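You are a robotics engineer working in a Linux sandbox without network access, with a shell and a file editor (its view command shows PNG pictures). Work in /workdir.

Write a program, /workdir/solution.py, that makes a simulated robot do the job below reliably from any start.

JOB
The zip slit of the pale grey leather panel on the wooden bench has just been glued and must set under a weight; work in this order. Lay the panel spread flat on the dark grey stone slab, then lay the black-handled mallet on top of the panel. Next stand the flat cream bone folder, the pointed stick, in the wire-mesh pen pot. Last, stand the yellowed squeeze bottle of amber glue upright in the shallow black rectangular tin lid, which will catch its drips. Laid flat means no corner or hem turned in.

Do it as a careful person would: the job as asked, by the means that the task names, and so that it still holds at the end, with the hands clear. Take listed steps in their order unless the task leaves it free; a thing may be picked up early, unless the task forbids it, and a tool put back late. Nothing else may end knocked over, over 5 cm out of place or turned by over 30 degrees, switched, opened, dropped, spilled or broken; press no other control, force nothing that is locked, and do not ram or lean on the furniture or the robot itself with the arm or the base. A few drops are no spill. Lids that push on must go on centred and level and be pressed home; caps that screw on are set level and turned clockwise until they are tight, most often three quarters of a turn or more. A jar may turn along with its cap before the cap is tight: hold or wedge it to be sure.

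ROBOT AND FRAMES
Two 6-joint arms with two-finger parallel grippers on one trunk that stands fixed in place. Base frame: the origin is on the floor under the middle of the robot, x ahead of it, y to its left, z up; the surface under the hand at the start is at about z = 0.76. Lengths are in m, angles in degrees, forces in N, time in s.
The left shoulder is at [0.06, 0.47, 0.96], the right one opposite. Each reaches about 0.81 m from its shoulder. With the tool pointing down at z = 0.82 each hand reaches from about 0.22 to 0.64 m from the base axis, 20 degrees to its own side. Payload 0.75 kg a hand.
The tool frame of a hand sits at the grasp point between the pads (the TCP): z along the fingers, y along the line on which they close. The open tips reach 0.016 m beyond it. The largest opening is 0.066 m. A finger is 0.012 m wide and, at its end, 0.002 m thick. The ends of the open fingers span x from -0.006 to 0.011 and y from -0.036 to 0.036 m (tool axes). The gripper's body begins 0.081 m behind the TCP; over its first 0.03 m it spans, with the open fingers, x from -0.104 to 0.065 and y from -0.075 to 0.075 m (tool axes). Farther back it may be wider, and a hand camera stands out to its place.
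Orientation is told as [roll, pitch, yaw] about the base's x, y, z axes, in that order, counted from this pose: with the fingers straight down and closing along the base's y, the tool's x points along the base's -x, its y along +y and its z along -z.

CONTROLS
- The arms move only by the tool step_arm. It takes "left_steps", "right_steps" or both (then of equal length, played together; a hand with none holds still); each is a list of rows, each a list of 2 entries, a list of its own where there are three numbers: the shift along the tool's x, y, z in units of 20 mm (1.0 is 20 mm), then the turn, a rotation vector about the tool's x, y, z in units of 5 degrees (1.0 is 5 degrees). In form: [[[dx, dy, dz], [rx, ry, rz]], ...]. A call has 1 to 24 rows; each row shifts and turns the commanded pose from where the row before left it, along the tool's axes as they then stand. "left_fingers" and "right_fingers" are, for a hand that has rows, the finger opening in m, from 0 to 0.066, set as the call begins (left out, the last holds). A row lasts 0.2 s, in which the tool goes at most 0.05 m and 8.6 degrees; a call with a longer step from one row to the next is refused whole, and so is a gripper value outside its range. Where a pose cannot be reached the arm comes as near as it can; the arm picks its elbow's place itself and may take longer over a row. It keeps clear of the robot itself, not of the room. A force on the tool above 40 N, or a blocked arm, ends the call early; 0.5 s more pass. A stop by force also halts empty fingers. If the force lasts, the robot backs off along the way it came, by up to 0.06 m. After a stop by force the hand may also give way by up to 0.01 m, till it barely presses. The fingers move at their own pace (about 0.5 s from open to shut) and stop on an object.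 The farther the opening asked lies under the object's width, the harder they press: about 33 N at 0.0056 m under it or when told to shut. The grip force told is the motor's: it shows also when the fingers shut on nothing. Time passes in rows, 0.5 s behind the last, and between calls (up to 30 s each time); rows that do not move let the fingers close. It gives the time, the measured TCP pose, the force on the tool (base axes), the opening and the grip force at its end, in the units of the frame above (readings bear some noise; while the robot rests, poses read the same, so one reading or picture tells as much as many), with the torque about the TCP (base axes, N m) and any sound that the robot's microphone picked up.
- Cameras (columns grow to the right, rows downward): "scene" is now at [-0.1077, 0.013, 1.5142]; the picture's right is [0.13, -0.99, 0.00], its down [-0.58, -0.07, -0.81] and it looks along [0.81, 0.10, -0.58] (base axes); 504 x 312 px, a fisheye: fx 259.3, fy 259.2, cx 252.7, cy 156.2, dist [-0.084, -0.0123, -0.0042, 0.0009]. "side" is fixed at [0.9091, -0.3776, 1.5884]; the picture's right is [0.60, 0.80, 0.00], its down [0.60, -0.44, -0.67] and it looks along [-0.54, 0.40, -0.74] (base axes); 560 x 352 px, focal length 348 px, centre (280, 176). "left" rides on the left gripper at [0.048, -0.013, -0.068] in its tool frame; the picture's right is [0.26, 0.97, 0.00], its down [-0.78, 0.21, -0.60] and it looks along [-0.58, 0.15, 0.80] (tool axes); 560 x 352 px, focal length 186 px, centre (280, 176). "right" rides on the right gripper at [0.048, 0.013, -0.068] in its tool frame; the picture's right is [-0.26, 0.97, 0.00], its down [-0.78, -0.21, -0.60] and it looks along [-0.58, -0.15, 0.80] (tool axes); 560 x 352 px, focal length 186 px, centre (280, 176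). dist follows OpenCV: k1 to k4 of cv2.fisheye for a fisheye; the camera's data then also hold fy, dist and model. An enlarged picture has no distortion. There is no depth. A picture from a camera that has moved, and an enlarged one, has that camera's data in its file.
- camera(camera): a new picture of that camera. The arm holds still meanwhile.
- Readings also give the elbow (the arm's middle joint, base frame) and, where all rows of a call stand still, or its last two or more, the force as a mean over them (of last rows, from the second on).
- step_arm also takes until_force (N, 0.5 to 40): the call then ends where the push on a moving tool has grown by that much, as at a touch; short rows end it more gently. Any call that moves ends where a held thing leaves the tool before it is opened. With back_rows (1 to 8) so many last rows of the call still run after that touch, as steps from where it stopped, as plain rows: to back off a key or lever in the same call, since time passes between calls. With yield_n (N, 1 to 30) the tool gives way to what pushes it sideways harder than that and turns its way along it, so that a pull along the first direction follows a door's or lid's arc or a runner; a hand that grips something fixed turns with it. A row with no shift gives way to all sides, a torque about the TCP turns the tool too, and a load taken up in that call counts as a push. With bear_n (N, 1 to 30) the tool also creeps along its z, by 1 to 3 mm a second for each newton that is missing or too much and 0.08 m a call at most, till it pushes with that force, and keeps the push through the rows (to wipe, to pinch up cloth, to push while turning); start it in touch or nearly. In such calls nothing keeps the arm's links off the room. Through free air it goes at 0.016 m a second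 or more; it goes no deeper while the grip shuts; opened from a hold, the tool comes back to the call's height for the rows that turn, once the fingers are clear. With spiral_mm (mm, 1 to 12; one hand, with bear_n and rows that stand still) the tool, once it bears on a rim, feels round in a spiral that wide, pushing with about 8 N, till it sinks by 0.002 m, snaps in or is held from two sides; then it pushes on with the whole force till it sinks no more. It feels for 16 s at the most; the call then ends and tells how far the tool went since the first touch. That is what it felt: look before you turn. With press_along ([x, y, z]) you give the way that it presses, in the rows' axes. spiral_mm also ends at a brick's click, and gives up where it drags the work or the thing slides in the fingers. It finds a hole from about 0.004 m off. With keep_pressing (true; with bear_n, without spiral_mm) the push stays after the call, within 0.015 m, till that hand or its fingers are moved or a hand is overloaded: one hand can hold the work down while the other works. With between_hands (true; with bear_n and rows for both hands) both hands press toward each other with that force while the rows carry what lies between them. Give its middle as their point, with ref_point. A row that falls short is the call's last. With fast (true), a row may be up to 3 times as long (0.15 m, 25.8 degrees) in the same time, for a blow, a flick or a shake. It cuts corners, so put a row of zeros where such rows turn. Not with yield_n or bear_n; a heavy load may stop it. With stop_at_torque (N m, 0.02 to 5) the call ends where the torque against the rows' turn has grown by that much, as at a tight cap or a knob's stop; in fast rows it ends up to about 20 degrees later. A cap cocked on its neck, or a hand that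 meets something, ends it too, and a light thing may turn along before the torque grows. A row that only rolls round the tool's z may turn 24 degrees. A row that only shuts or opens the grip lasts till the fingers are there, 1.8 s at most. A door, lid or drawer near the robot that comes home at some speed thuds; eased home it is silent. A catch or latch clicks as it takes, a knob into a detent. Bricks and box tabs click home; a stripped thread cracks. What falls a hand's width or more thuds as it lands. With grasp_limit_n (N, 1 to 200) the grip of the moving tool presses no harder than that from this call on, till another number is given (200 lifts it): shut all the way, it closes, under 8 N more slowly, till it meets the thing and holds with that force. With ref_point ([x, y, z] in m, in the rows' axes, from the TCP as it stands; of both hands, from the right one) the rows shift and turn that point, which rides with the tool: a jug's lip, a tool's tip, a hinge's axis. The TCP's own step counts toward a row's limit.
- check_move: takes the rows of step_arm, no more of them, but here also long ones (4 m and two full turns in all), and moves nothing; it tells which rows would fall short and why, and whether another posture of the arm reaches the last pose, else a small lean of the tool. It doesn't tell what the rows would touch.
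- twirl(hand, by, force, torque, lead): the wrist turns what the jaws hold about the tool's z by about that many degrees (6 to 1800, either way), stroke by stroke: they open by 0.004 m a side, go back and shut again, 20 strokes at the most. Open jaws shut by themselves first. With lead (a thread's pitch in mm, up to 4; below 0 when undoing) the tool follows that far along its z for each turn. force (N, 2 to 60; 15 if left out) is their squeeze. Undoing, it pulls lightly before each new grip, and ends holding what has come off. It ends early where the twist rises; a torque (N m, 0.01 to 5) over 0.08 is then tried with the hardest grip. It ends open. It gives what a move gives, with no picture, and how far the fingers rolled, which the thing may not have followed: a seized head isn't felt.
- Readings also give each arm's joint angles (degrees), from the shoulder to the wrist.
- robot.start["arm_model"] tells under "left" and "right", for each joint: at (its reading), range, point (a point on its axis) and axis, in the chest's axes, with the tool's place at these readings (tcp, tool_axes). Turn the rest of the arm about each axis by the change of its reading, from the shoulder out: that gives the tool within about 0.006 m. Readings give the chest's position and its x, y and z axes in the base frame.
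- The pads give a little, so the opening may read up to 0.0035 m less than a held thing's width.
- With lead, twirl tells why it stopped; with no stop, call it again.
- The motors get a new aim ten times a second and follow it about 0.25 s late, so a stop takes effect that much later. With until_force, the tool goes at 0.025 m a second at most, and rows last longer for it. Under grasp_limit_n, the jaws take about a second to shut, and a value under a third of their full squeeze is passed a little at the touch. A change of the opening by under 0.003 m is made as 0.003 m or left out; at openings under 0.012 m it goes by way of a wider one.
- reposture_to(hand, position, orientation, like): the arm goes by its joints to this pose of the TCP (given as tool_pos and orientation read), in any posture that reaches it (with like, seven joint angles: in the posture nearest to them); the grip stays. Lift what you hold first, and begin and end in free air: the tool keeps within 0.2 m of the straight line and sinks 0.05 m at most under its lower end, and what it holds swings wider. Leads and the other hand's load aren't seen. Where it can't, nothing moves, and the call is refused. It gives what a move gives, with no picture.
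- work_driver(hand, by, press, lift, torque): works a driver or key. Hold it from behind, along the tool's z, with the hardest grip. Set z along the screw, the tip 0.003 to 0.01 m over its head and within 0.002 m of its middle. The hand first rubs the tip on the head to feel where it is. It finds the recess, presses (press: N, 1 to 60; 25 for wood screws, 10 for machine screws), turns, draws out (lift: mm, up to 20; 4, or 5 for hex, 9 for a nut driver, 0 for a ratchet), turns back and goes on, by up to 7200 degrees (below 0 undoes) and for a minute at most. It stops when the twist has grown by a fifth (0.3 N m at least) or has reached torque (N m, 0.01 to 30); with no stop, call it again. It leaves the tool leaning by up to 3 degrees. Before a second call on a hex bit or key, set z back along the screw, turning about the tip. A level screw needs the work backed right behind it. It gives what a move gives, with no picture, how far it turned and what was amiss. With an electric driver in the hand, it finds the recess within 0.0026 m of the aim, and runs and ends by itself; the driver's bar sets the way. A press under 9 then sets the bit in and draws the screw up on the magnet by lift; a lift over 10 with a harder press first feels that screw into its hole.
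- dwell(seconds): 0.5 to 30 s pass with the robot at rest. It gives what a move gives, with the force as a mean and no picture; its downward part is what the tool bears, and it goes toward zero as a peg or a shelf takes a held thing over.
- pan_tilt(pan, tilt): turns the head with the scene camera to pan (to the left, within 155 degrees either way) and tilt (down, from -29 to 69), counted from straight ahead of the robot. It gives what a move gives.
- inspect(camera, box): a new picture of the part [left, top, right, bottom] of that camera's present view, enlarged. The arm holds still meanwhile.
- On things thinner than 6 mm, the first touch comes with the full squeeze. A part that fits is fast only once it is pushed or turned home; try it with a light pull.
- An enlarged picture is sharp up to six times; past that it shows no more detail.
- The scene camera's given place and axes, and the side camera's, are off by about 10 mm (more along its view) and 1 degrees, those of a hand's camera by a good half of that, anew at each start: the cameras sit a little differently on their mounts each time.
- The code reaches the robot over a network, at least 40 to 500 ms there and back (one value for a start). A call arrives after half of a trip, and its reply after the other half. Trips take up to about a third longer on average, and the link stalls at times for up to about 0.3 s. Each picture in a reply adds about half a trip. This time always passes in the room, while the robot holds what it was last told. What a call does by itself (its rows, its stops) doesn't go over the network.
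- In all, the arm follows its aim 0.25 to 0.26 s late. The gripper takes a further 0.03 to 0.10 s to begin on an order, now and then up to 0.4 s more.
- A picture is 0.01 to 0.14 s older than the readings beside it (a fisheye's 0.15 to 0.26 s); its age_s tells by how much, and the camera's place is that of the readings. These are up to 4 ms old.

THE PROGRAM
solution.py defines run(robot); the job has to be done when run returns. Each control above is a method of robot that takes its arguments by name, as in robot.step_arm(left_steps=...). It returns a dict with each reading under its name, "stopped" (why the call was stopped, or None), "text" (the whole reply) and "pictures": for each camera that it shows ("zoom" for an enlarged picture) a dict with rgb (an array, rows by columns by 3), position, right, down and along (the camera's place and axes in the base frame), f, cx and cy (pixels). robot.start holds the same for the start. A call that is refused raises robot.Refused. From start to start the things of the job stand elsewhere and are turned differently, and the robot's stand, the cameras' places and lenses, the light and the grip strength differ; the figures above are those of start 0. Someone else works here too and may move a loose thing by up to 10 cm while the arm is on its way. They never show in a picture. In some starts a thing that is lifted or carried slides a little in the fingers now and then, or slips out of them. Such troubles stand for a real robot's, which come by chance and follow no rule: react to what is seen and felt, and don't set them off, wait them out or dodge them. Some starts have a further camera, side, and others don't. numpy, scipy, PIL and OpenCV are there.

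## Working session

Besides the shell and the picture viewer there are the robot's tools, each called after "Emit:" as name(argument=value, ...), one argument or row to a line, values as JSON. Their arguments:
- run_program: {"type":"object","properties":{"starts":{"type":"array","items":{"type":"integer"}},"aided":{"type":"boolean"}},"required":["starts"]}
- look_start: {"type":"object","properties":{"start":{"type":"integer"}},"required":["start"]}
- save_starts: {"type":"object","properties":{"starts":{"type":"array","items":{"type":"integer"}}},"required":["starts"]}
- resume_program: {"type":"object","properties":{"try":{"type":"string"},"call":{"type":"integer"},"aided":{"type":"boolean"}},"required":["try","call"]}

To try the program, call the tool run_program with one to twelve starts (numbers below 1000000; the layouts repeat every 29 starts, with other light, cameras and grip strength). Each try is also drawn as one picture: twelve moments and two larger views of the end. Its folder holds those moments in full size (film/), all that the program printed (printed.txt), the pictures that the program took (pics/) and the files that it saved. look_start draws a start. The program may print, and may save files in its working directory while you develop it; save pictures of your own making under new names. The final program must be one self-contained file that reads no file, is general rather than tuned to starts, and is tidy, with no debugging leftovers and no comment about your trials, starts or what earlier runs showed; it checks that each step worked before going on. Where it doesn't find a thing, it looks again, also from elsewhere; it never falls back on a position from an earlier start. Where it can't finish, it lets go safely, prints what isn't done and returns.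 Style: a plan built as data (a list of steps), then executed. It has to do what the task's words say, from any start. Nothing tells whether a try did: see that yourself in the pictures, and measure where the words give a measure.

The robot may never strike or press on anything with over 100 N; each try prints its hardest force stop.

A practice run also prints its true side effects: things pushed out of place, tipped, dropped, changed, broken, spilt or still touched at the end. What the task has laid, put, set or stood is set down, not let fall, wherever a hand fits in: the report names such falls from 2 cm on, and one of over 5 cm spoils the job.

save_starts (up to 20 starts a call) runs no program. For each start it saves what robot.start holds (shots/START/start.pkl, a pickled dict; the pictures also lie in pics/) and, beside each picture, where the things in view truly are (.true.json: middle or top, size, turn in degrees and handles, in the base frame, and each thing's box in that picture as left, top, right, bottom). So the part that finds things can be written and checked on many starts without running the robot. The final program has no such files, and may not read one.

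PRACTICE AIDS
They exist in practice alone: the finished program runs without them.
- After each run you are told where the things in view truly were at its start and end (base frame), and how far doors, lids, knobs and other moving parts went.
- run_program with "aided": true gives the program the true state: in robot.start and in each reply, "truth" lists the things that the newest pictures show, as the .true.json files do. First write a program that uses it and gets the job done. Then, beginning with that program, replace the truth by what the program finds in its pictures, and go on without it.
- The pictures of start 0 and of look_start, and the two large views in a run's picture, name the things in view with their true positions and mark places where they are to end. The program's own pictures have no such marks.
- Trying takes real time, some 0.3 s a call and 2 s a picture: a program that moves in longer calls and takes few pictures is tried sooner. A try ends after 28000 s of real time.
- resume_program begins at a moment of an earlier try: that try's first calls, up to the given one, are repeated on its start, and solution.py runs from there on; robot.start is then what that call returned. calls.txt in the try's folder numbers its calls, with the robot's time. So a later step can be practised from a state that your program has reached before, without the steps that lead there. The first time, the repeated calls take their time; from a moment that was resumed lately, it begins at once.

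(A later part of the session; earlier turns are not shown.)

View /workdir/dev/v.png

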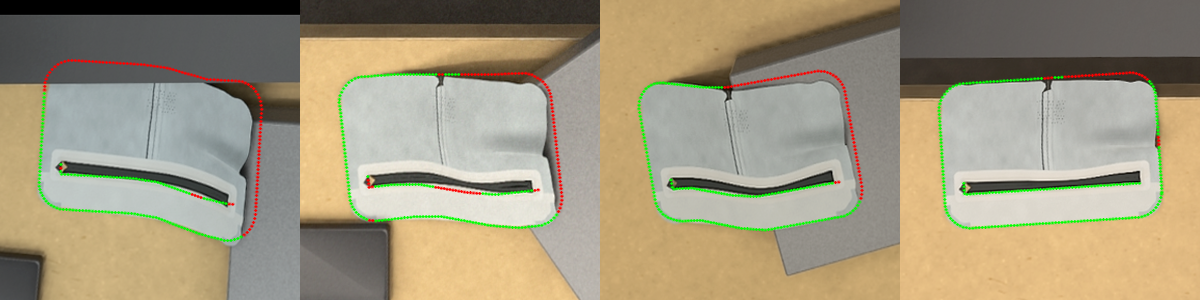

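```bash
cd /workdir && wc -l src/*.py && cat dev/t1.py && cat dev/ed.py && ls runs | tail -30
```

```text
  154 src/10_core.py
  216 src/20_arm.py
  263 src/30_cam.py
  242 src/40_things.py
  363 src/50_scene.py
  380 src/60_job.py
 1618 total
def tweak():
    G.opt.update(snap=1,moves=1)
    G.opt['drop']={21:{PANEL:[.15],BOTTLE:[.2]},8:{PANEL:[.21],MALLET:[.36]},2:{PANEL:[.33],BOTTLE:[.31]},13:{PANEL:[.1],FOLDER:[.25],MALLET:[.2]}}.get(G.sid,{})
def sub(p,a,b):
    p='/workdir/'+p; s=open(p).read(); assert s.count(a)==1,(p,a,s.count(a)); open(p,'w').write(s.replace(a,b))
def span(p,a,b,new):
    p='/workdir/'+p; s=open(p).read(); assert s.count(a)==1,(p,a,s.count(a)); i=s.index(a); j=s.index(b,i+1) if b else len(s); open(p,'w').write(s[:i]+new+s[j:])
CORE,ARM,CAM,THG,SCN,JOB=['src/%s.py'%n for n in '10_core 20_arm 30_cam 40_things 50_scene 60_job'.split()]; HK='dev/hooks.py'
010_start14
010_start25
010_start4
011_start11
011_start14
011_start25
012_start11
012_start14
012_start25
012_start4
013_start11
013_start25
014_start14
014_start17
014_start25
014_start4
015_start14
016_start14
017_start14
018_start0
018_start13
018_start14
018_start2
018_start21
018_start8
019_start21
020_start13
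020_start2
020_start21
020_start8
```

```bash
cd /workdir && cat src/10_core.py src/20_arm.py
```

```text
from collections import namedtuple
from heapq import heappop, heappush
from itertools import islice, product

import cv2
import numpy as np
from scipy.ndimage import gaussian_filter1d
from scipy.optimize import least_squares
from scipy.spatial import ConvexHull
from scipy.spatial.transform import Rotation

BENCH_Z = 0.76
UP = np.array([0.0, 0.0, 1.0])
FINGERS_DOWN = np.diag([-1.0, 1.0, -1.0])
FULL_OPEN = 0.066
TIP_REACH = 0.0155
STILL = [[0.0, 0.0, 0.0], [0.0, 0.0, 0.0]]


class Failed(Exception):
    """A step did not work."""


class Moved(Failed):
    """A thing is not where it was last seen."""


# ---------------------------------------------------------------- geometry

def first(pair):
    return pair[0]


def vec(*values):
    return np.array(values, float)


def unit(v):
    return v / np.linalg.norm(v)


def heading(degrees):
    return vec(np.cos(np.radians(degrees)), np.sin(np.radians(degrees)), 0)


def bearing(v):
    return float(np.degrees(np.arctan2(v[1], v[0])))


def wrap(degrees, period=360):
    return (degrees + period / 2) % period - period / 2


def rot_x(degrees):
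    c, s, _ = heading(degrees)
    return np.array([[1, 0, 0], [0, c, -s], [0, s, c]])


def rot_y(degrees):
    c, s, _ = heading(degrees)
    return np.array([[c, 0, s], [0, 1, 0], [-s, 0, c]])


def rot_z(degrees):
    c, s, _ = heading(degrees)
    return np.array([[c, -s, 0], [s, c, 0], [0, 0, 1]])


def rot_about(turn):
    return Rotation.from_rotvec(turn, degrees=True).as_matrix()


def turn_of(matrix):
    return Rotation.from_matrix(matrix).as_rotvec(degrees=True)


class Pose:
    """A place p and axes R (as columns)."""

    def __init__(self, p, R=None):
        self.p = np.array(p, float)
        self.R = np.eye(3) if R is None else R

    def __mul__(self, other):
        return Pose(self.p + self.R @ other.p, self.R @ other.R)

    def inverse(self):
        return Pose(-self.R.T @ self.p, self.R.T)

    def apply(self, points):
        return np.asarray(points, float) @ self.R.T + self.p

    def shifted(self, shift):
        return Pose(self.p + shift, self.R)

    def backed(self, distance):
        return self.shifted(-distance * self.R[:, 2])

    def at_height(self, z):
        return Pose([self.p[0], self.p[1], z], self.R)

    def toward(self, other, share):
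        turn = turn_of(self.R.T @ other.R)
        return Pose(self.p + share * (other.p - self.p), self.R @ rot_about(share * turn))

    def gap(self, other):
        """Distance (m) and angle (degrees) to another pose."""
        return np.linalg.norm(other.p - self.p), np.linalg.norm(turn_of(self.R.T @ other.R))


# ---------------------------------------------------------------- arms

class Linkage:
    """Closed-form kinematics of one arm: waist, shoulder, elbow and a three-joint wrist."""

    MOVING = [0, 1, 3, 4, 5, 6]

    def __init__(self, model, chest):
        points = np.array(model["point"]) + chest
        mirror = np.sign(model["axis"][0][2])
        self.signs = vec(mirror, 1, 1, mirror, 1, mirror)
        self.limits = np.array(model["range"])[self.MOVING]
        self.shoulder = points[1]
        upper = points[3] - points[1]
        self.upper = np.linalg.norm(upper)
        self.fore = np.linalg.norm(points[5] - points[3])
        self.hand = np.linalg.norm(np.array(model["tcp"]) + chest - points[5])
        outward = upper @ heading(mirror * model["at"][0])
        self.crook = np.degrees(np.arctan2(outward, upper[2])) - model["at"][1]

    def elbow(self, q):
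        return self.shoulder + self.upper * (rot_z(q[0]) @ rot_y(q[1] + self.crook))[:, 2]

    def wrist(self, q):
        return self.elbow(q) + self.fore * (rot_z(q[0]) @ rot_y(q[1] + q[2]))[:, 2]

    def forward(self, q):
        R = rot_z(q[0]) @ rot_y(q[1] + q[2]) @ rot_z(q[3]) @ rot_y(q[4]) @ rot_z(q[5])
        return Pose(self.wrist(q) + self.hand * R[:, 2], R)

    def inverse(self, pose):
        """Joint angles with the elbow up, or None beyond the arm's length."""
        wrist = pose.p - self.hand * pose.R[:, 2] - self.shoulder
        cosine = (wrist @ wrist - self.upper ** 2 - self.fore ** 2) / (2 * self.upper * self.fore)
        if abs(cosine) > 1:
            return None
        bend = np.arccos(cosine)
        lean = np.arctan2(np.hypot(wrist[0], wrist[1]), wrist[2])
        lean -= np.arctan2(self.fore * np.sin(bend), self.upper + self.fore * cosine)
        waist = bearing(wrist)
        M = (rot_z(waist) @ rot_y(np.degrees(lean + bend))).T @ pose.R
        return vec(waist, np.degrees(lean) - self.crook, np.degrees(bend) + self.crook,
                   bearing(M[:, 2]), np.degrees(np.arccos(np.clip(M[2, 2], -1, 1))),
                   bearing([-M[2, 0], M[2, 1]]))


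STRETCHED = 62  # below this elbow reading the arm counts as nearly straight


def rod(start, end, count):
    """A row of balls between two, each given as x, y, z and radius in mm."""
    return np.linspace(start, end, count) / 1000


# Half a finger, from the face of its pad, and the gripper's body, in the tool's axes
FINGER_BALLS = np.vstack([rod((2, 3, 11, 4), (7, 8, -14, 8), 5),
                          rod((8, 9.5, -20, 9.5), (18, 13, -66, 13), 6)])
BODY_BALLS = np.vstack([rod((-22, -58, -90, 18), (-22, 58, -90, 18), 8),
                        rod((12, -58, -90, 18), (12, 58, -90, 18), 8),
                        rod((52, -13, -84, 16), (52, 13, -84, 16), 3),
                        rod((-92, 0, -118, 32), (-45, 0, -118, 32), 3),
                        rod((0, 0, -120, 40), (0, 0, -200, 40), 4)])


def rows_between(start, end, least=0):
    count = int(max(least, *np.divide(start.gap(end), (0.048, 8.4)))) + 1
    stops = [start.toward(end, share) for share in np.linspace(0, 1, count + 1)]
    changes = [before.inverse() * after for before, after in zip(stops, stops[1:])]
    return [[(change.p / 0.02).tolist(), (turn_of(change.R) / 5).tolist()] for change in changes]


class Arm:
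    """One arm, commanded in true poses: its joint offsets are taken out of the readings."""

    def __init__(self, robot, side):
        self.robot, self.side = robot, side
        self.sign = 1 if side == "left" else -1
        self.linkage = Linkage(robot.start["arm_model"][side], robot.start["chest position"])
        self.offsets = np.zeros(6)
        self.mount_error = np.zeros(6)
        self.ways = np.zeros(6)
        self.misses = []
        self.note(robot.start)

    def note(self, reply):
        def reading(name):
            return reply[f"{self.side}_{name}"]

        angles = Rotation.from_euler("xyz", reading("orientation"), degrees=True)
        self.read = Pose(reading("tool_pos"), angles.as_matrix() @ FINGERS_DOWN)
        self.read_joints = self.linkage.inverse(self.read)
        if self.read_joints is None:
            told = np.array(reading("joint angles"))
            self.read_joints = told[Linkage.MOVING] * self.linkage.signs
        self.opening = reading("gripper_width")
        self.squeeze = reading("grip_force")
        self.force = np.array(reading("ft_force"))
        self.reply = reply

    @property
    def pose(self):
        return self.linkage.forward(self.read_joints + self.offsets)

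    @property
    def holding(self):
        return self.opening > 0.0008 and self.squeeze > 2

    def reach(self, pose):
        return np.linalg.norm((pose.p - self.linkage.shoulder)[:2])

    def leeway(self, pose):
        """Degrees left before a joint's limit or a straight elbow or wrist; below 0 out of reach."""
        q = self.linkage.inverse(pose)
        if q is None:
            return -np.inf
        q = q - self.offsets
        low, high = self.linkage.limits.T
        return min(*np.minimum(q - low, high - q) * (1, 3, 1, 1, 1, 0.5), q[2] - 18, q[4] - 5)

    def balls(self, pose, opening):
        """Balls (x, y, z, radius) that fill the fingers, the hand and the arm at this pose."""
        finger = FINGER_BALLS + (0, opening / 2, 0, 0)
        hand = np.vstack([finger * (x, y, 1, 1) for x in (-1, 1) for y in (-1, 1)] + [BODY_BALLS])
        hand[:, :3] = pose.apply(hand[:, :3])
        q = self.linkage.inverse(pose)
        if q is None:
            return hand
        elbow, shoulder = vec(*self.linkage.elbow(q), 0.05), vec(*self.linkage.shoulder, 0.05)
        return np.vstack([hand, np.linspace(hand[-1], elbow, 8), np.linspace(elbow, shoulder, 8)])

    def swing(self, start, goal, step=0.04, turn=7.0):
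        """Poses from start to goal with all joints turning evenly, or None if out of range."""
        if self.leeway(goal) < 0:
            return None
        ends = [self.linkage.inverse(pose) for pose in (start, goal)]
        samples = [self.linkage.forward(q) for q in np.linspace(*ends, 9)]
        gaps = np.array([a.gap(b) for a, b in zip(samples, samples[1:])]) / (step, turn)
        count = int(8 * gaps.max()) + 1
        return [self.linkage.forward(q) for q in np.linspace(*ends, count + 1)[1:]]

    def line(self, start, goal, step=0.04, turn=7.0, bulge=0.0, margin=0):
        """Poses along a straight or bulging way from start to goal, or None if the arm can't follow."""
        short = turn_of(start.R.T @ goal.R)
        angle = np.linalg.norm(short)
        ways = [short] if angle < 30 else [short, short * (angle - 360) / angle]
        length = np.linalg.norm(goal.p - start.p + 3 * bulge)
        for way in ways:
            count = int(max(length / step, np.linalg.norm(way) / turn)) + 1
            poses = [Pose(start.p + s * (goal.p - start.p) + 4 * s * (1 - s) * bulge,
                          start.R @ rot_about(s * way))
                     for s in np.linspace(0, 1, count + 1)[1:]]
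            if all(self.leeway(pose) > margin for pose in poses):
                joints = [self.linkage.inverse(pose) for pose in poses]
                if np.all(abs(np.diff(joints, axis=0)) < 60):
                    return poses
        return None

    def staggered(self, poses):
        """The same way, but with shoulder and elbow taking turns where the arm is nearly straight.

        There the friction of both, turning against each other, would read as a hard push.
        """
        path = []
        for start, end in zip([self.pose] + poses, poses):
            ends = np.array([self.linkage.inverse(start), self.linkage.inverse(end)])
            shoulder, elbow = (ends[1] - ends[0])[1:3]
            limit = STRETCHED if elbow > 0 else STRETCHED - 12
            if shoulder * elbow > 0 or abs(elbow) < 2 or ends[:, 2].min() > limit:
                path.append(end)
                continue
            marks, joints = np.linspace(*ends, int(abs(shoulder) / 4) + 2), []
            for before, after in zip(marks, marks[1:]):
                corner = (before + after) / 2
                corner[1:3] = np.minimum(before, after)[1:3]
                joints += [*np.linspace(before, corner, 4)[1:], *np.linspace(corner, after, 4)[1:]]
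            for index, q in enumerate(joints, 1):
                axes = start.toward(end, index / len(joints)).R
                path.append(Pose(self.linkage.wrist(q), axes).backed(-self.linkage.hand))
        return path

    def rows_through(self, poses):
        """Rows along these poses.

        A joint that turns back is led by most of its friction's slack, and the shoulder raises
        a load slowly where it is far out.
        """
        rows, last, before, lead = [], self.read, self.read_joints, np.zeros(6)
        for pose in self.staggered(poses):
            q = self.linkage.inverse(pose) - self.offsets
            ways = np.sign(q - before) * (abs(q - before) > 0.05)
            if q[2] < STRETCHED and ways[1] * ways[2] == 0:
                ways[1:3] = ways[1] + ways[2]
            ways = np.where(ways, ways, self.ways)
            reach = self.reach(pose.backed(self.linkage.hand))
            lead += (ways - self.ways) * vec(0.08, 2.1 * reach, 1.1 * reach, 0.1, 0.25, 0.1)
            aim = self.linkage.forward(q + lead)
            hoist = (before[1] - q[1]) / np.interp(self.reach(pose), (0.45, 0.62), (4, 1))
            rows += rows_between(last, aim, self.holding * hoist)
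            last, before, self.ways = aim, q, ways
        return rows

    def play(self, rows, opening=None, **options):
        """Runs the rows; gives the reason if they were stopped."""
        if opening is not None:
            options[f"{self.side}_fingers"] = opening
        for at in range(0, len(rows), 24):
            options[f"{self.side}_steps"] = rows[at:at + 24]
            reply = self.robot.step_arm(**options)
            self.note(reply)
            if reply["stopped"]:
                self.ways = np.zeros(6)
                return reply["stopped"]
        return None

    def follow(self, poses, **options):
        """Goes along the poses. A stop of the nearly straight arm may be mere friction: it goes on."""
        for _ in range(4):
            stopped = self.play(self.rows_through(poses), **options)
            if not stopped:
                return
            if "force" not in stopped or self.read_joints[2] > STRETCHED + 8:
                break
            gaps = [np.dot(self.pose.gap(pose), (1, 0.003)) for pose in poses]
            poses = poses[np.argmin(gaps):]
        raise Failed(stopped.split(";")[0])

    def move(self, goal, step=0.04, turn=7.0, **options):
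        poses = self.line(self.pose, goal, step, turn, margin=-5)
        if poses is None:
            raise Failed(f"the {self.side} hand cannot reach {goal.p.round(3)}")
        self.follow(poses, **options)

    def press(self, force):
        """Bears down with this force, evenly on both fingertips."""
        for _ in range(10):
            tilt = np.degrees(self.pose.R[2, 1])
            if abs(tilt) < 0.12 and self.force[2] > force - 2:
                break
            sink = np.clip((force - self.force[2]) / 2500, -0.003, 0.005)
            self.play([[(-sink / 0.02 * self.pose.R[2]).tolist(), [1.3 * tilt / 5, 0, 0]]])

    def fingers(self, opening, **options):
        return self.play([STILL] * 5, opening, **options)

    def check_hold(self, thing):
        if not self.holding:
            raise Failed(f"the {thing.name} is not in the {self.side} hand")


def move_both(arms, goals):
    lines = [arm.line(arm.pose, goal) or arm.swing(arm.pose, goal) or []
             for arm, goal in zip(arms, goals)]
    rows = [arm.rows_through(line) for arm, line in zip(arms, lines)]
    count = max(map(len, rows))
    rows = [r + [STILL] * (count - len(r)) for r in rows]
    for at in range(0, count, 24):
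        reply = arms[0].robot.step_arm(
            **{f"{arm.side}_steps": r[at:at + 24] for arm, r in zip(arms, rows)})
        for arm in arms:
            arm.note(reply)
```

```bash
cd /workdir && cat src/30_cam.py src/40_things.py
```

```text
# ---------------------------------------------------------------- cameras

def log_colours(rgb, blur):
    """Lightness, warmth and green tint of each pixel."""
    logs = np.log(cv2.GaussianBlur(rgb.astype(np.float32), (0, 0), blur) + 8)
    return logs @ np.float32([[1 / 3, 1, -0.5], [1 / 3, 0, 1], [1 / 3, -1, -0.5]])


def bare_wood(rgb):
    light, warm, tint = np.moveaxis(log_colours(rgb, 1.0), 2, 0)
    likely = (warm > 0.25) & (light > 4.0)
    if not likely.any():
        return likely
    light0, warm0, tint0 = (np.median(v[likely]) for v in (light, warm, tint))
    return (abs(warm - warm0) < 0.3 * warm0) & (abs(tint - tint0) < 0.07) & (light > light0 - 0.6)


class View:
    """A picture with the pose of its pinhole camera and the balls that the arms then filled."""

    def __init__(self, rgb, pose, f, centre):
        self.rgb, self.pose, self.told = rgb, pose, pose
        self.K = np.array([[f, 0, centre[0]], [0, f, centre[1]], [0, 0, 1]])
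        self.arm_balls = np.zeros((0, 4))
        self.colours = None

    @classmethod
    def of(cls, picture):
        axes = np.column_stack([picture["right"], picture["down"], picture["along"]])
        pose = Pose(picture["position"], Rotation.from_matrix(axes).as_matrix())
        return cls(picture["rgb"], pose, picture["f"], (picture["cx"], picture["cy"]))

    def project(self, points):
        local = (np.asarray(points) - self.pose.p) @ self.pose.R
        return local[..., :2] / np.maximum(local[..., 2:], 1e-3) * self.K[0, 0] + self.K[:2, 2]

    def rays(self, pixels):
        """Directions of these pixels in the camera's own axes."""
        flat = (np.asarray(pixels, float) - self.K[:2, 2]) / self.K[0, 0]
        return np.concatenate([flat, np.ones_like(flat[..., :1])], axis=-1)

    def colours_at(self, points):
        """Lightness, warmth and tint, counted from those of the wood, at a table of points."""
        if self.colours is None:
            self.colours = log_colours(self.rgb, 0.7)
            wood = bare_wood(self.rgb)
            self.colours -= np.median(self.colours[wood], axis=0) if wood.any() else 0
        return cv2.remap(self.colours, np.float32(self.project(points)), None, cv2.INTER_LINEAR,
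                         borderMode=cv2.BORDER_REPLICATE)

    def shows(self, points):
        """Which of the points are in the picture and not behind an arm."""
        pixels = self.project(points)
        inside = np.all((pixels > 4) & (pixels < vec(*self.rgb.shape[1::-1]) - 5), axis=1)
        middles, radii = self.arm_balls[:, :3] - self.pose.p, self.arm_balls[:, 3] + 0.002
        ways = points - self.pose.p
        ranges = np.linalg.norm(ways, axis=1)[:, None]
        along = ways / ranges @ middles.T
        pierced = np.sum(middles ** 2, axis=1) - along ** 2 < radii ** 2
        return inside & ~np.any(pierced & (along > radii) & (along < ranges + radii), axis=1)


def hit_plane(camera, rays, z):
    ways = rays @ camera.R.T
    return camera.p + ways * (z - camera.p[2]) / ways[..., 2:]


def nudged(pose, error):
    """The pose shifted by error[:3] (mm) and turned by error[3:] (degrees) in its own axes."""
    return pose * Pose(error[:3] / 1000, rot_about(error[3:]))


class Grid:
    """The raster of a top view of the bench, 1 mm a cell; rows run along x, columns along y."""

    ORIGIN = vec(0.15, -0.65)
    CELL = 0.001
    SHAPE = (800, 1300)

    @classmethod
    def places(cls, cells, z=BENCH_Z):
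        xy = np.asarray(cells, float)[..., ::-1] * cls.CELL + cls.ORIGIN
        return np.concatenate([xy, np.full_like(xy[..., :1], z)], axis=-1)

    @classmethod
    def cells(cls, places):
        return ((np.asarray(places)[..., :2] - cls.ORIGIN) / cls.CELL)[..., ::-1]

    @classmethod
    def within(cls, place, radius):
        middle = tuple(int(v) for v in cls.cells(place))
        return cv2.circle(np.zeros(cls.SHAPE, np.uint8), middle, int(radius / cls.CELL), 1, -1) > 0

    @classmethod
    def warp(cls, view, image, z=BENCH_Z):
        corner = vec(*cls.ORIGIN, z) - view.pose.p
        to_picture = view.K @ view.pose.R.T @ np.column_stack(
            [[0, cls.CELL, 0], [cls.CELL, 0, 0], corner])
        return cv2.warpPerspective(image, to_picture, cls.SHAPE[::-1],
                                   flags=cv2.INTER_LINEAR | cv2.WARP_INVERSE_MAP)

    @classmethod
    def mosaic(cls, views):
        """Pictures taken from one place, joined into one that looks straight down."""
        total = np.zeros(cls.SHAPE + (3,), np.float32)
        weights = np.full(cls.SHAPE + (1,), 1e-6, np.float32)
        for view in views:
            ramps = [np.minimum(np.arange(n), np.arange(n)[::-1]) for n in view.rgb.shape[:2]]
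            weight = cls.warp(view, np.minimum.outer(*ramps).astype(np.float32))[..., None]
            total += weight * cls.warp(view, view.rgb)
            weights += weight
        eye = views[0].pose.p
        joined = View(total / weights, Pose(eye, rot_z(-90) @ FINGERS_DOWN),
                      (eye[2] - BENCH_Z) / cls.CELL, cls.cells(eye))
        joined.arm_balls = views[0].arm_balls
        return joined


class Eyes:
    """Takes pictures and gives them their cameras' true poses."""

    def __init__(self, robot, arms):
        self.robot, self.arms = robot, arms
        self.head_error = np.zeros(6)
        robot.pan_tilt(pan=0, tilt=50)
        robot.dwell(seconds=0.5)
        self.fisheye = robot.camera(camera="scene")["pictures"]["scene"]

    def view_of(self, picture):
        view = View.of(picture)
        view.arm_balls = np.vstack([arm.balls(arm.pose, arm.opening) for arm in self.arms])
        return view

    def head(self, place, radius):
        """An enlarged picture from the head of what lies within radius of a place."""
        lens = self.fisheye
        x, y, z = View.of(lens).pose.inverse().apply(place)
        angle = np.arctan2(np.hypot(x, y), z)
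        bent = angle * np.polyval([*lens["dist"][::-1], 1], angle ** 2)
        middle = vec(lens["cx"], lens["cy"]) + lens["f"] * bent * unit(vec(x, y) + 1e-9)
        half = max(lens["f"] * radius / np.linalg.norm([x, y, z]), 36)
        middle = np.clip(middle, half, vec(*lens["rgb"].shape[1::-1]) - half)
        box = [int(round(v)) for v in (*(middle - half), *(middle + half))]
        view = self.view_of(self.robot.inspect(camera="scene", box=box)["pictures"]["zoom"])
        view.pose = nudged(view.told, self.head_error)
        return view

    def survey(self):
        """Enlarged pictures that together cover the part of the bench within reach."""
        spots = [(0.32, y) for y in (-0.42, -0.14, 0.14, 0.42)]
        spots += [(0.64, y) for y in (-0.46, -0.15, 0.15, 0.46)]
        return [self.head(vec(x, y, BENCH_Z), 0.18) for x, y in spots]

    def hand(self, arm):
        view = self.view_of(self.robot.camera(camera=arm.side)["pictures"][arm.side])
        view.mount, view.joints = arm.read.inverse() * view.told, arm.read_joints
        view.pose = arm.pose * nudged(view.mount, arm.mount_error)
        return view


# ---------------------------------------------------------------- self-calibration

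def wood_grain(top_view):
    """The fine pattern of the bare bench in a top view, and where it is seen."""
    seen = cv2.erode(bare_wood(top_view).astype(np.float32), np.ones((7, 7), np.uint8))
    grey = np.log(top_view.astype(np.float32).mean(axis=2) + 10) * seen

    def smooth(sigma):
        weight = np.maximum(cv2.GaussianBlur(seen, (0, 0), sigma), 1e-3)
        return cv2.GaussianBlur(grey, (0, 0), sigma) / weight

    grain = (smooth(1.3) - smooth(4)) * seen
    scale = 1.3 * abs(grain).sum() / (seen.sum() + 1) + 1e-9
    return np.clip(grain / scale, -2.5, 2.5).astype(np.float32), seen


def match_grain(view, reference):
    """Pixels of a hand's picture and the cells of the head's top view with the same grain."""
    half = 20
    for search, slack in ((70, 3.0), (10, 1.5)):
        grain, seen = wood_grain(Grid.warp(view, view.rgb))
        below = Grid.cells(view.pose.p)
        reach = 1.5 * (view.pose.p[2] - BENCH_Z) / Grid.CELL
        pairs = []
        for row in range(half, Grid.SHAPE[0] - half, 30):
            for col in range(half, Grid.SHAPE[1] - half, 30):
                window = np.s_[row - half:row + half + 1, col - half:col + half + 1]
                if np.hypot(*(below - (col, row))) > reach or seen[window].mean() < 0.7:
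                    continue
                top, left = max(row - half - search, 0), max(col - half - search, 0)
                around = reference[top:row + half + search + 1, left:col + half + search + 1]
                score = cv2.matchTemplate(around, grain[window], cv2.TM_CCORR)
                _, peak, _, (x, y) = cv2.minMaxLoc(score)
                inside = 0 < x < score.shape[1] - 1 and 0 < y < score.shape[0] - 1
                if inside and peak > 0.2 * np.sum(grain[window] ** 2):
                    pairs.append((col, row, left + half + x + peak_shift(*score[y, x - 1:x + 2]),
                                  top + half + y + peak_shift(*score[y - 1:y + 2, x])))
        if len(pairs) < 15:
            return None
        own, found = np.hsplit(np.array(pairs, float), 2)
        agree = cv2.findHomography(own, found, cv2.RANSAC, slack, maxIters=5000)[1].ravel() > 0
        if agree.sum() < 15:
            return None
        pixels, places = view.project(Grid.places(own[agree])), Grid.places(found[agree])
        rays = view.rays(pixels)
        fit = least_squares(
            lambda e: 1000 * (hit_plane(nudged(view.pose, e), rays, BENCH_Z) - places).ravel(),
            np.zeros(6), loss="soft_l1")
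        view.pose = nudged(view.pose, fit.x)
    return rays, places


def peak_shift(before, at, after):
    return 0.5 * (before - after) / np.minimum(before + after - 2 * at, -1e-9)


def rest_pose(arm):
    return Pose([0.25, 0.5 * arm.sign, 1.05], FINGERS_DOWN)


# x, y (to the hand's own side), yaw, pitch and roll of the poses from which the hands look
CALIBRATION_POSES = [(0.40, 0.33, 0, 15, -30), (0.30, 0.18, 0, -30, 0), (0.50, 0.18, 45, 15, -30),
                     (0.48, 0.21, -120, 15, -15), (0.45, 0.30, -120, -30, 15)]


def calibrate(arms, eyes):
    """Finds joint offsets and camera errors that make all cameras agree on the bench's grain."""
    move_both(arms, [rest_pose(arm) for arm in arms])
    views = eyes.survey()
    head = views[0]
    reference, _ = wood_grain(Grid.mosaic(views).rgb)
    sightings = []
    for x, y, yaw, pitch, roll in CALIBRATION_POSES:
        move_both(arms, [Pose([x, y * arm.sign, 1.0], rot_y(pitch) @ rot_x(roll * arm.sign)
                              @ rot_z(yaw * arm.sign) @ FINGERS_DOWN) for arm in arms])
        move_both(arms, [arm.pose for arm in arms])
        for index, arm in enumerate(arms):
            view = eyes.hand(arm)
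            match = match_grain(view, reference)
            if match:
                sightings.append((index, view, match[0], head.pose.inverse().apply(match[1])))
    move_both(arms, [rest_pose(arm) for arm in arms])

    spread = vec(10, 10, 15, 1, 1, 1, *[2, 1, 1, 4, 1.5, 4, 5, 5, 5, 0.6, 0.6, 0.6] * 2)

    def misfit(errors):
        head_error, *others = errors.reshape(5, 6)
        parts = [errors / spread]
        for index, view, rays, head_rays in sightings:
            tool = arms[index].linkage.forward(view.joints + others[2 * index])
            camera = tool * nudged(view.mount, others[2 * index + 1])
            apart = (hit_plane(camera, rays, BENCH_Z)
                     - hit_plane(nudged(head.told, head_error), head_rays, BENCH_Z))
            parts.append(1000 * apart[:, :2].ravel())
        return np.concatenate(parts)

    fit = least_squares(misfit, np.zeros(30), x_scale=spread)
    fit = least_squares(misfit, fit.x, x_scale=spread, loss="soft_l1")
    eyes.head_error, *others = fit.x.reshape(5, 6)
    for index, arm in enumerate(arms):
        arm.offsets, arm.mount_error = others[2 * index:2 * index + 2]


# ---------------------------------------------------------------- shapes of the things

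# Ranges of lightness, warmth and green tint, as logarithms counted from those of the wood
ANY = ((-9, 9), (-9, 9), (-9, 9))
GREY = ((-1.3, 0.05), (-0.7, -0.35), (-0.2, 0.0))
PALE = ((-0.05, 0.5), (-0.8, -0.5), (-0.2, 0.0))
BLACK = ((-3, -0.45), (-0.8, -0.25), (-0.25, 0.03))
CREAM = ((-0.6, 0.5), (-0.48, -0.22), (-0.15, 0.02))
YELLOWED = ((-0.6, 0.3), (-0.48, -0.08), (-0.12, 0.1))
AMBER = ((-1.6, -0.6), (-0.05, 0.8), (-0.08, 0.1))


def likeness(colours, ranges):
    """1 for colours within the ranges, falling to 0 outside them."""
    ranges = np.asarray(ranges, np.float32)
    beyond = np.maximum(ranges[..., 0] - colours, colours - ranges[..., 1])
    return np.clip(1 - (beyond / np.float32([0.3, 0.15, 0.08])).max(axis=-1), 0, 1)


def rounded(half_x, half_y, radius):
    """Corners of a rectangle with rounded corners."""
    angles = np.radians(np.arange(7.5, 360, 15))
    ring = np.column_stack([np.cos(angles), np.sin(angles)])
    return np.sign(ring) * (half_x - radius, half_y - radius) + radius * ring


def prism(outline, low, high):
    return np.array([(x, y, z) for x, y in outline for z in (low, high)])


def turned(profile, axis=2):
    """Corners of a round body; the profile lists places along its axis with their radii."""
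    corners = [(x, y, place) for place, r in profile for x, y in rounded(r, r, r)]
    return np.roll(corners, axis + 1, axis=1)


class Piece:
    """A convex part of a thing, from corners in mm."""

    def __init__(self, corners, colour, opaque=True):
        self.corners, self.colour, self.opaque = corners / 1000, colour, opaque
        faces = np.unique(ConvexHull(self.corners).equations.round(5), axis=0)
        self.normals, self.depths = faces[:, :3], faces[:, 3]

    def distance(self, points):
        return (points @ self.normals.T + self.depths).max(axis=-1)

    def hides(self, points, eye):
        outside = points @ self.normals.T + self.depths + 0.0002
        rate = (eye - points) @ self.normals.T + 1e-12
        enter = np.where(rate < 0, -outside / rate, 0).max(axis=1)
        return enter < np.where(rate > 0, -outside / rate, 1).min(axis=1)

    def outline(self, eye, spacing):
        """Points along the silhouette as seen from eye, and their outward normals."""
        middle = self.corners.mean(axis=0)
        ahead = unit(middle - eye)
        across = unit(np.cross(ahead, (0.1, 0.99, 0.01)))
        local = (self.corners - eye) @ np.column_stack([across, np.cross(ahead, across), ahead])
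        hull = cv2.convexHull(np.float32(1000 * local[:, :2] / local[:, 2:]), returnPoints=False)
        ring = self.corners[hull.ravel()]
        sides = np.roll(ring, -1, axis=0) - ring
        normals = np.cross(sides, ring - eye) / np.linalg.norm(ring - eye, axis=1)[:, None]
        lengths = np.linalg.norm(normals, axis=1) + 1e-12
        normals *= (np.sign(np.sum(normals * (ring - middle), axis=1)) / lengths)[:, None]
        ends = np.cumsum(lengths)
        marks = np.arange(spacing / 2, ends[-1], spacing)
        side = np.searchsorted(ends, marks)
        shares = 1 - (ends[side] - marks) / lengths[side]
        return ring[side] + shares[:, None] * sides[side], normals[side]


class Thing:
    """A thing's shape, with the origin under its middle and x along it.

    The search for it starts from the colour of its first piece. It looks the same again after
    a turn by period degrees.
    """

    def __init__(self, name, period, *pieces):
        self.name, self.period, self.pieces = name, period, pieces
        self.corners = np.vstack([piece.corners for piece in pieces])
        self.middle = (self.corners.min(axis=0) + self.corners.max(axis=0)) / 2
        self.radius = np.linalg.norm(self.corners - self.middle, axis=1).max()
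        self.skin = np.vstack([self.outline(Pose([0, 0, 0]), eye, 0.012)[0] for eye in np.eye(3)])

    def distance(self, pose, points):
        local = pose.inverse().apply(points)
        return np.min([piece.distance(local) for piece in self.pieces], axis=0)

    def hides(self, pose, points, eye):
        points, eye = pose.inverse().apply(points), pose.inverse().apply(eye)
        return np.any([piece.hides(points, eye) & piece.opaque for piece in self.pieces], axis=0)

    def outline(self, pose, eye, spacing):
        """Points on the edges seen from eye, their outward normals and the colours inside."""
        parts = [piece.outline(pose.inverse().apply(eye), spacing) for piece in self.pieces]
        colours = np.repeat([piece.colour for piece in self.pieces],
                            [len(points) for points, _ in parts], axis=0)
        points, normals = (np.vstack(part) for part in zip(*parts))
        points, normals = pose.apply(points), normals @ pose.R.T
        shown = ~self.hides(pose, points, eye)
        return points[shown], normals[shown], colours[shown]


SLAB = Thing("slab", 90,
             Piece(prism(rounded(99, 99, 0), 28.5, 29.5), GREY),
             Piece(prism(rounded(99.5, 99.5, 0), 1, 28.5), GREY))
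PANEL = Thing("panel", 360,
              Piece(prism(rounded(85, 5.5, 0) + (0, -31), 1.5, 2), BLACK),
              Piece(prism(rounded(104.5, 69.5, 25), 0, 2), PALE))
MALLET = Thing("mallet", 360,
               Piece(turned([(-124, 4.5), (-119, 8.5), (-55, 12.5), (-20, 10.5), (9.5, 9)], 0)
                     * (1, 1, 0.75) + (0, 0, 13), BLACK),
               Piece(turned([(5, 7), (100, 7)], 0) * (1, 1, 0.7) + (0, 0, 15), GREY),
               Piece(turned([(-42, 10), (-37, 15), (37, 15), (42, 10)], 1) + (109, 0, 16), ANY))
FOLDER = Thing("folder", 360,
               Piece(prism([(-74, -9), (-74, 9), (48, -10.5), (48, 10.5), (75, -1), (75, 1)], 3, 6),
                     CREAM))
POT = Thing("pen pot", 1,
            Piece(turned([(0, 38.5), (6, 38.5)]), GREY),
            Piece(turned([(93, 40), (96, 40)]), GREY, opaque=False),
            Piece(turned([(0, 38.5), (96, 40)]), ANY, opaque=False))
BOTTLE = Thing("glue bottle", 1,
               Piece(turned([(103.5, 15.5), (118.5, 15.5)]), YELLOWED),
               Piece(turned([(118, 6), (171, 1.5)]), YELLOWED),
               Piece(turned([(0, 27.5), (4, 30.5), (12, 30.5)]), AMBER),
               Piece(turned([(0, 27.5), (4, 30.5), (82, 31), (93, 25), (105, 14)]), ANY))
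LID = Thing("tin lid", 180,
            Piece(prism(rounded(55.5, 37.5, 3), 9, 9.5), BLACK),
            Piece(prism(rounded(56, 38, 3), 0, 9), BLACK))
THINGS = (SLAB, PANEL, POT, LID, BOTTLE, MALLET, FOLDER)

SLAB_TOP = BENCH_Z + 0.03
FLOOR_THICKNESS = 0.004
PANEL_THICKNESS = 0.002
MALLET_BALANCE = vec(0.055, 0, 0.015)
MALLET_HEAD = vec(0.109, 0, 0.016)
SLIT_SIDE = -0.031
PINCH_SPOT = vec(0.085, 0.012, PANEL_THICKNESS)
FOLDER_HALF = 0.0745

# Places along the long things, and how far their undersides are off level ground there (mm)
UNDERSIDES = {MALLET: [(-119, 4), (-55, 0), (10, 3), (15, 8), (95, 8), (105, 0), (110, 0)],
              FOLDER: [(-70, 0), (70, 0)]}


# ---------------------------------------------------------------- finding things in pictures

# How far (mm) and by how much (degrees) a thing may be off its guessed pose, in its own axes
RESTING = vec(20, 20, 0.01, 0.01, 0.01, 10)
TILTED = vec(10, 10, 2, 8, 8, 0.01)
LOOSE = vec(5, 5, 5, 10, 5, 5)
HELD = {MALLET: vec(4, 1, 1, 3, 3, 0.7), FOLDER: vec(4, 0.5, 0.5, 1, 3, 0.5),
        BOTTLE: vec(1, 1, 3, 3, 3, 1)}


def best_match(thing, views, poses, shifts, slack):
    """The score and the pose at which the outline fits best, of all poses with all shifts."""
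    matches = []
    for pose in poses:
        scores = []
        for view in views:
            points, normals, colours = thing.outline(pose, view.pose.p, thing.radius / 9)
            inner, outer = (view.colours_at(shifts[:, None] + points + side * normals)
                            for side in (-slack, slack))
            contrast = np.linalg.norm(inner - outer, axis=-1)
            score = likeness(inner, colours) * (1 - 0.4 * likeness(outer, colours))
            scores.append(score * contrast / (contrast + 0.1) * view.shows(points))
        totals = np.hstack(scores).mean(axis=1)
        matches.append((totals.max(), pose.shifted(shifts[totals.argmax()])))
    return max(matches, key=first)


def guesses(thing, view, area):
    """Scored poses at which a thing may rest within an area of the Grid."""
    stride = 4
    anchor = thing.pieces[0].corners.mean(axis=0)
    cells = np.dstack(np.meshgrid(*(np.arange(0, n, stride) for n in Grid.SHAPE[::-1])))
    places = Grid.places(cells, BENCH_Z + anchor[2])
    likely = likeness(view.colours_at(places), thing.pieces[0].colour) > 0.7
    count, labels = cv2.connectedComponents(np.uint8(likely & area[::stride, ::stride]))
    found = []
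    for label in range(1, count):
        spots = places[labels == label]
        if len(spots) < 12:
            continue
        middle = spots.mean(axis=0)
        poses = [Pose(middle - rot_z(yaw) @ anchor, rot_z(yaw)) for yaw in range(0, thing.period, 5)]
        found.append(best_match(thing, [view], poses, spots - middle, 0.004))
    return found


def nearest_edges(view, points, normals, colours, reach):
    """How far along each normal the likeliest edge lies, and how clear it is (0 to 1)."""
    step = 0.0005
    offsets = np.arange(-reach - 0.003, reach + 0.003 + step / 2, step)
    profiles = view.colours_at(points[:, None] + offsets[:, None] * normals[:, None])
    contrast = np.linalg.norm(gaussian_filter1d(profiles, 1.8, axis=1, order=1), axis=-1) * 6
    before, at, after = contrast[:, 5:-7], contrast[:, 6:-6], contrast[:, 7:-5]
    offsets = offsets[6:-6]
    clear = (at > before) * (at >= after) * at ** 2 / (at ** 2 + 0.07 ** 2)
    clear *= 0.3 + 0.7 * likeness(profiles[:, 2:-10], colours[:, None])
    merit = clear * (1 - 0.5 * likeness(profiles[:, 10:-2], colours[:, None]))
    best = np.arange(len(points)), (merit * (1 - 0.5 * (offsets / reach) ** 2)).argmax(axis=1)
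    shift = np.clip(peak_shift(before[best], at[best], after[best]), -1, 1)
    return offsets[best[1]] + step * shift, clear[best]


def fit(thing, pose, views, spread, others, pivot=(0, 0, 0)):
    """The pose near a guess at which the thing's edges lie on those in the pictures.

    Also gives the share of the edges in sight that were found: NaN if too few are in sight.
    """
    error, pivot = np.zeros(6), Pose(pivot)
    for reach in (0.007, 0.005, 0.003, 0.0025):
        current = nudged(pose * pivot, error) * pivot.inverse()
        parts, expected = [], 0
        for view in views:
            points, normals, colours = thing.outline(current, view.pose.p, 0.003)
            expected += len(points) / len(views)
            shown = view.shows(points)
            for other, place in others.items():
                shown &= ~other.hides(place, points, view.pose.p)
            if shown.any():
                edge = points[shown], normals[shown]
                parts.append((*edge, *nearest_edges(view, *edge, colours[shown], reach)))
        if sum(len(part[0]) for part in parts) < 0.3 * expected:
            return pose, np.nan
        points, normals, offsets, clear = (np.concatenate(part) for part in zip(*parts))
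        normals = normals @ current.R
        levers = (current * pivot).inverse().apply(points)
        slopes = np.hstack([normals, np.radians(1000) * np.cross(levers, normals)])
        change = np.zeros(6)
        for scale in np.geomspace(1000 * reach, 0.8, 6):
            weights = 0.2 * clear ** 2 / (1 + ((1000 * offsets - slopes @ change) / scale) ** 2)
            change = np.linalg.solve(slopes.T * weights @ slopes + np.diag(spread ** -2),
                                     slopes.T * weights @ (1000 * offsets) - error * spread ** -2)
        error += change
    return nudged(pose * pivot, error) * pivot.inverse(), float(np.mean(clear > 0.4))
```

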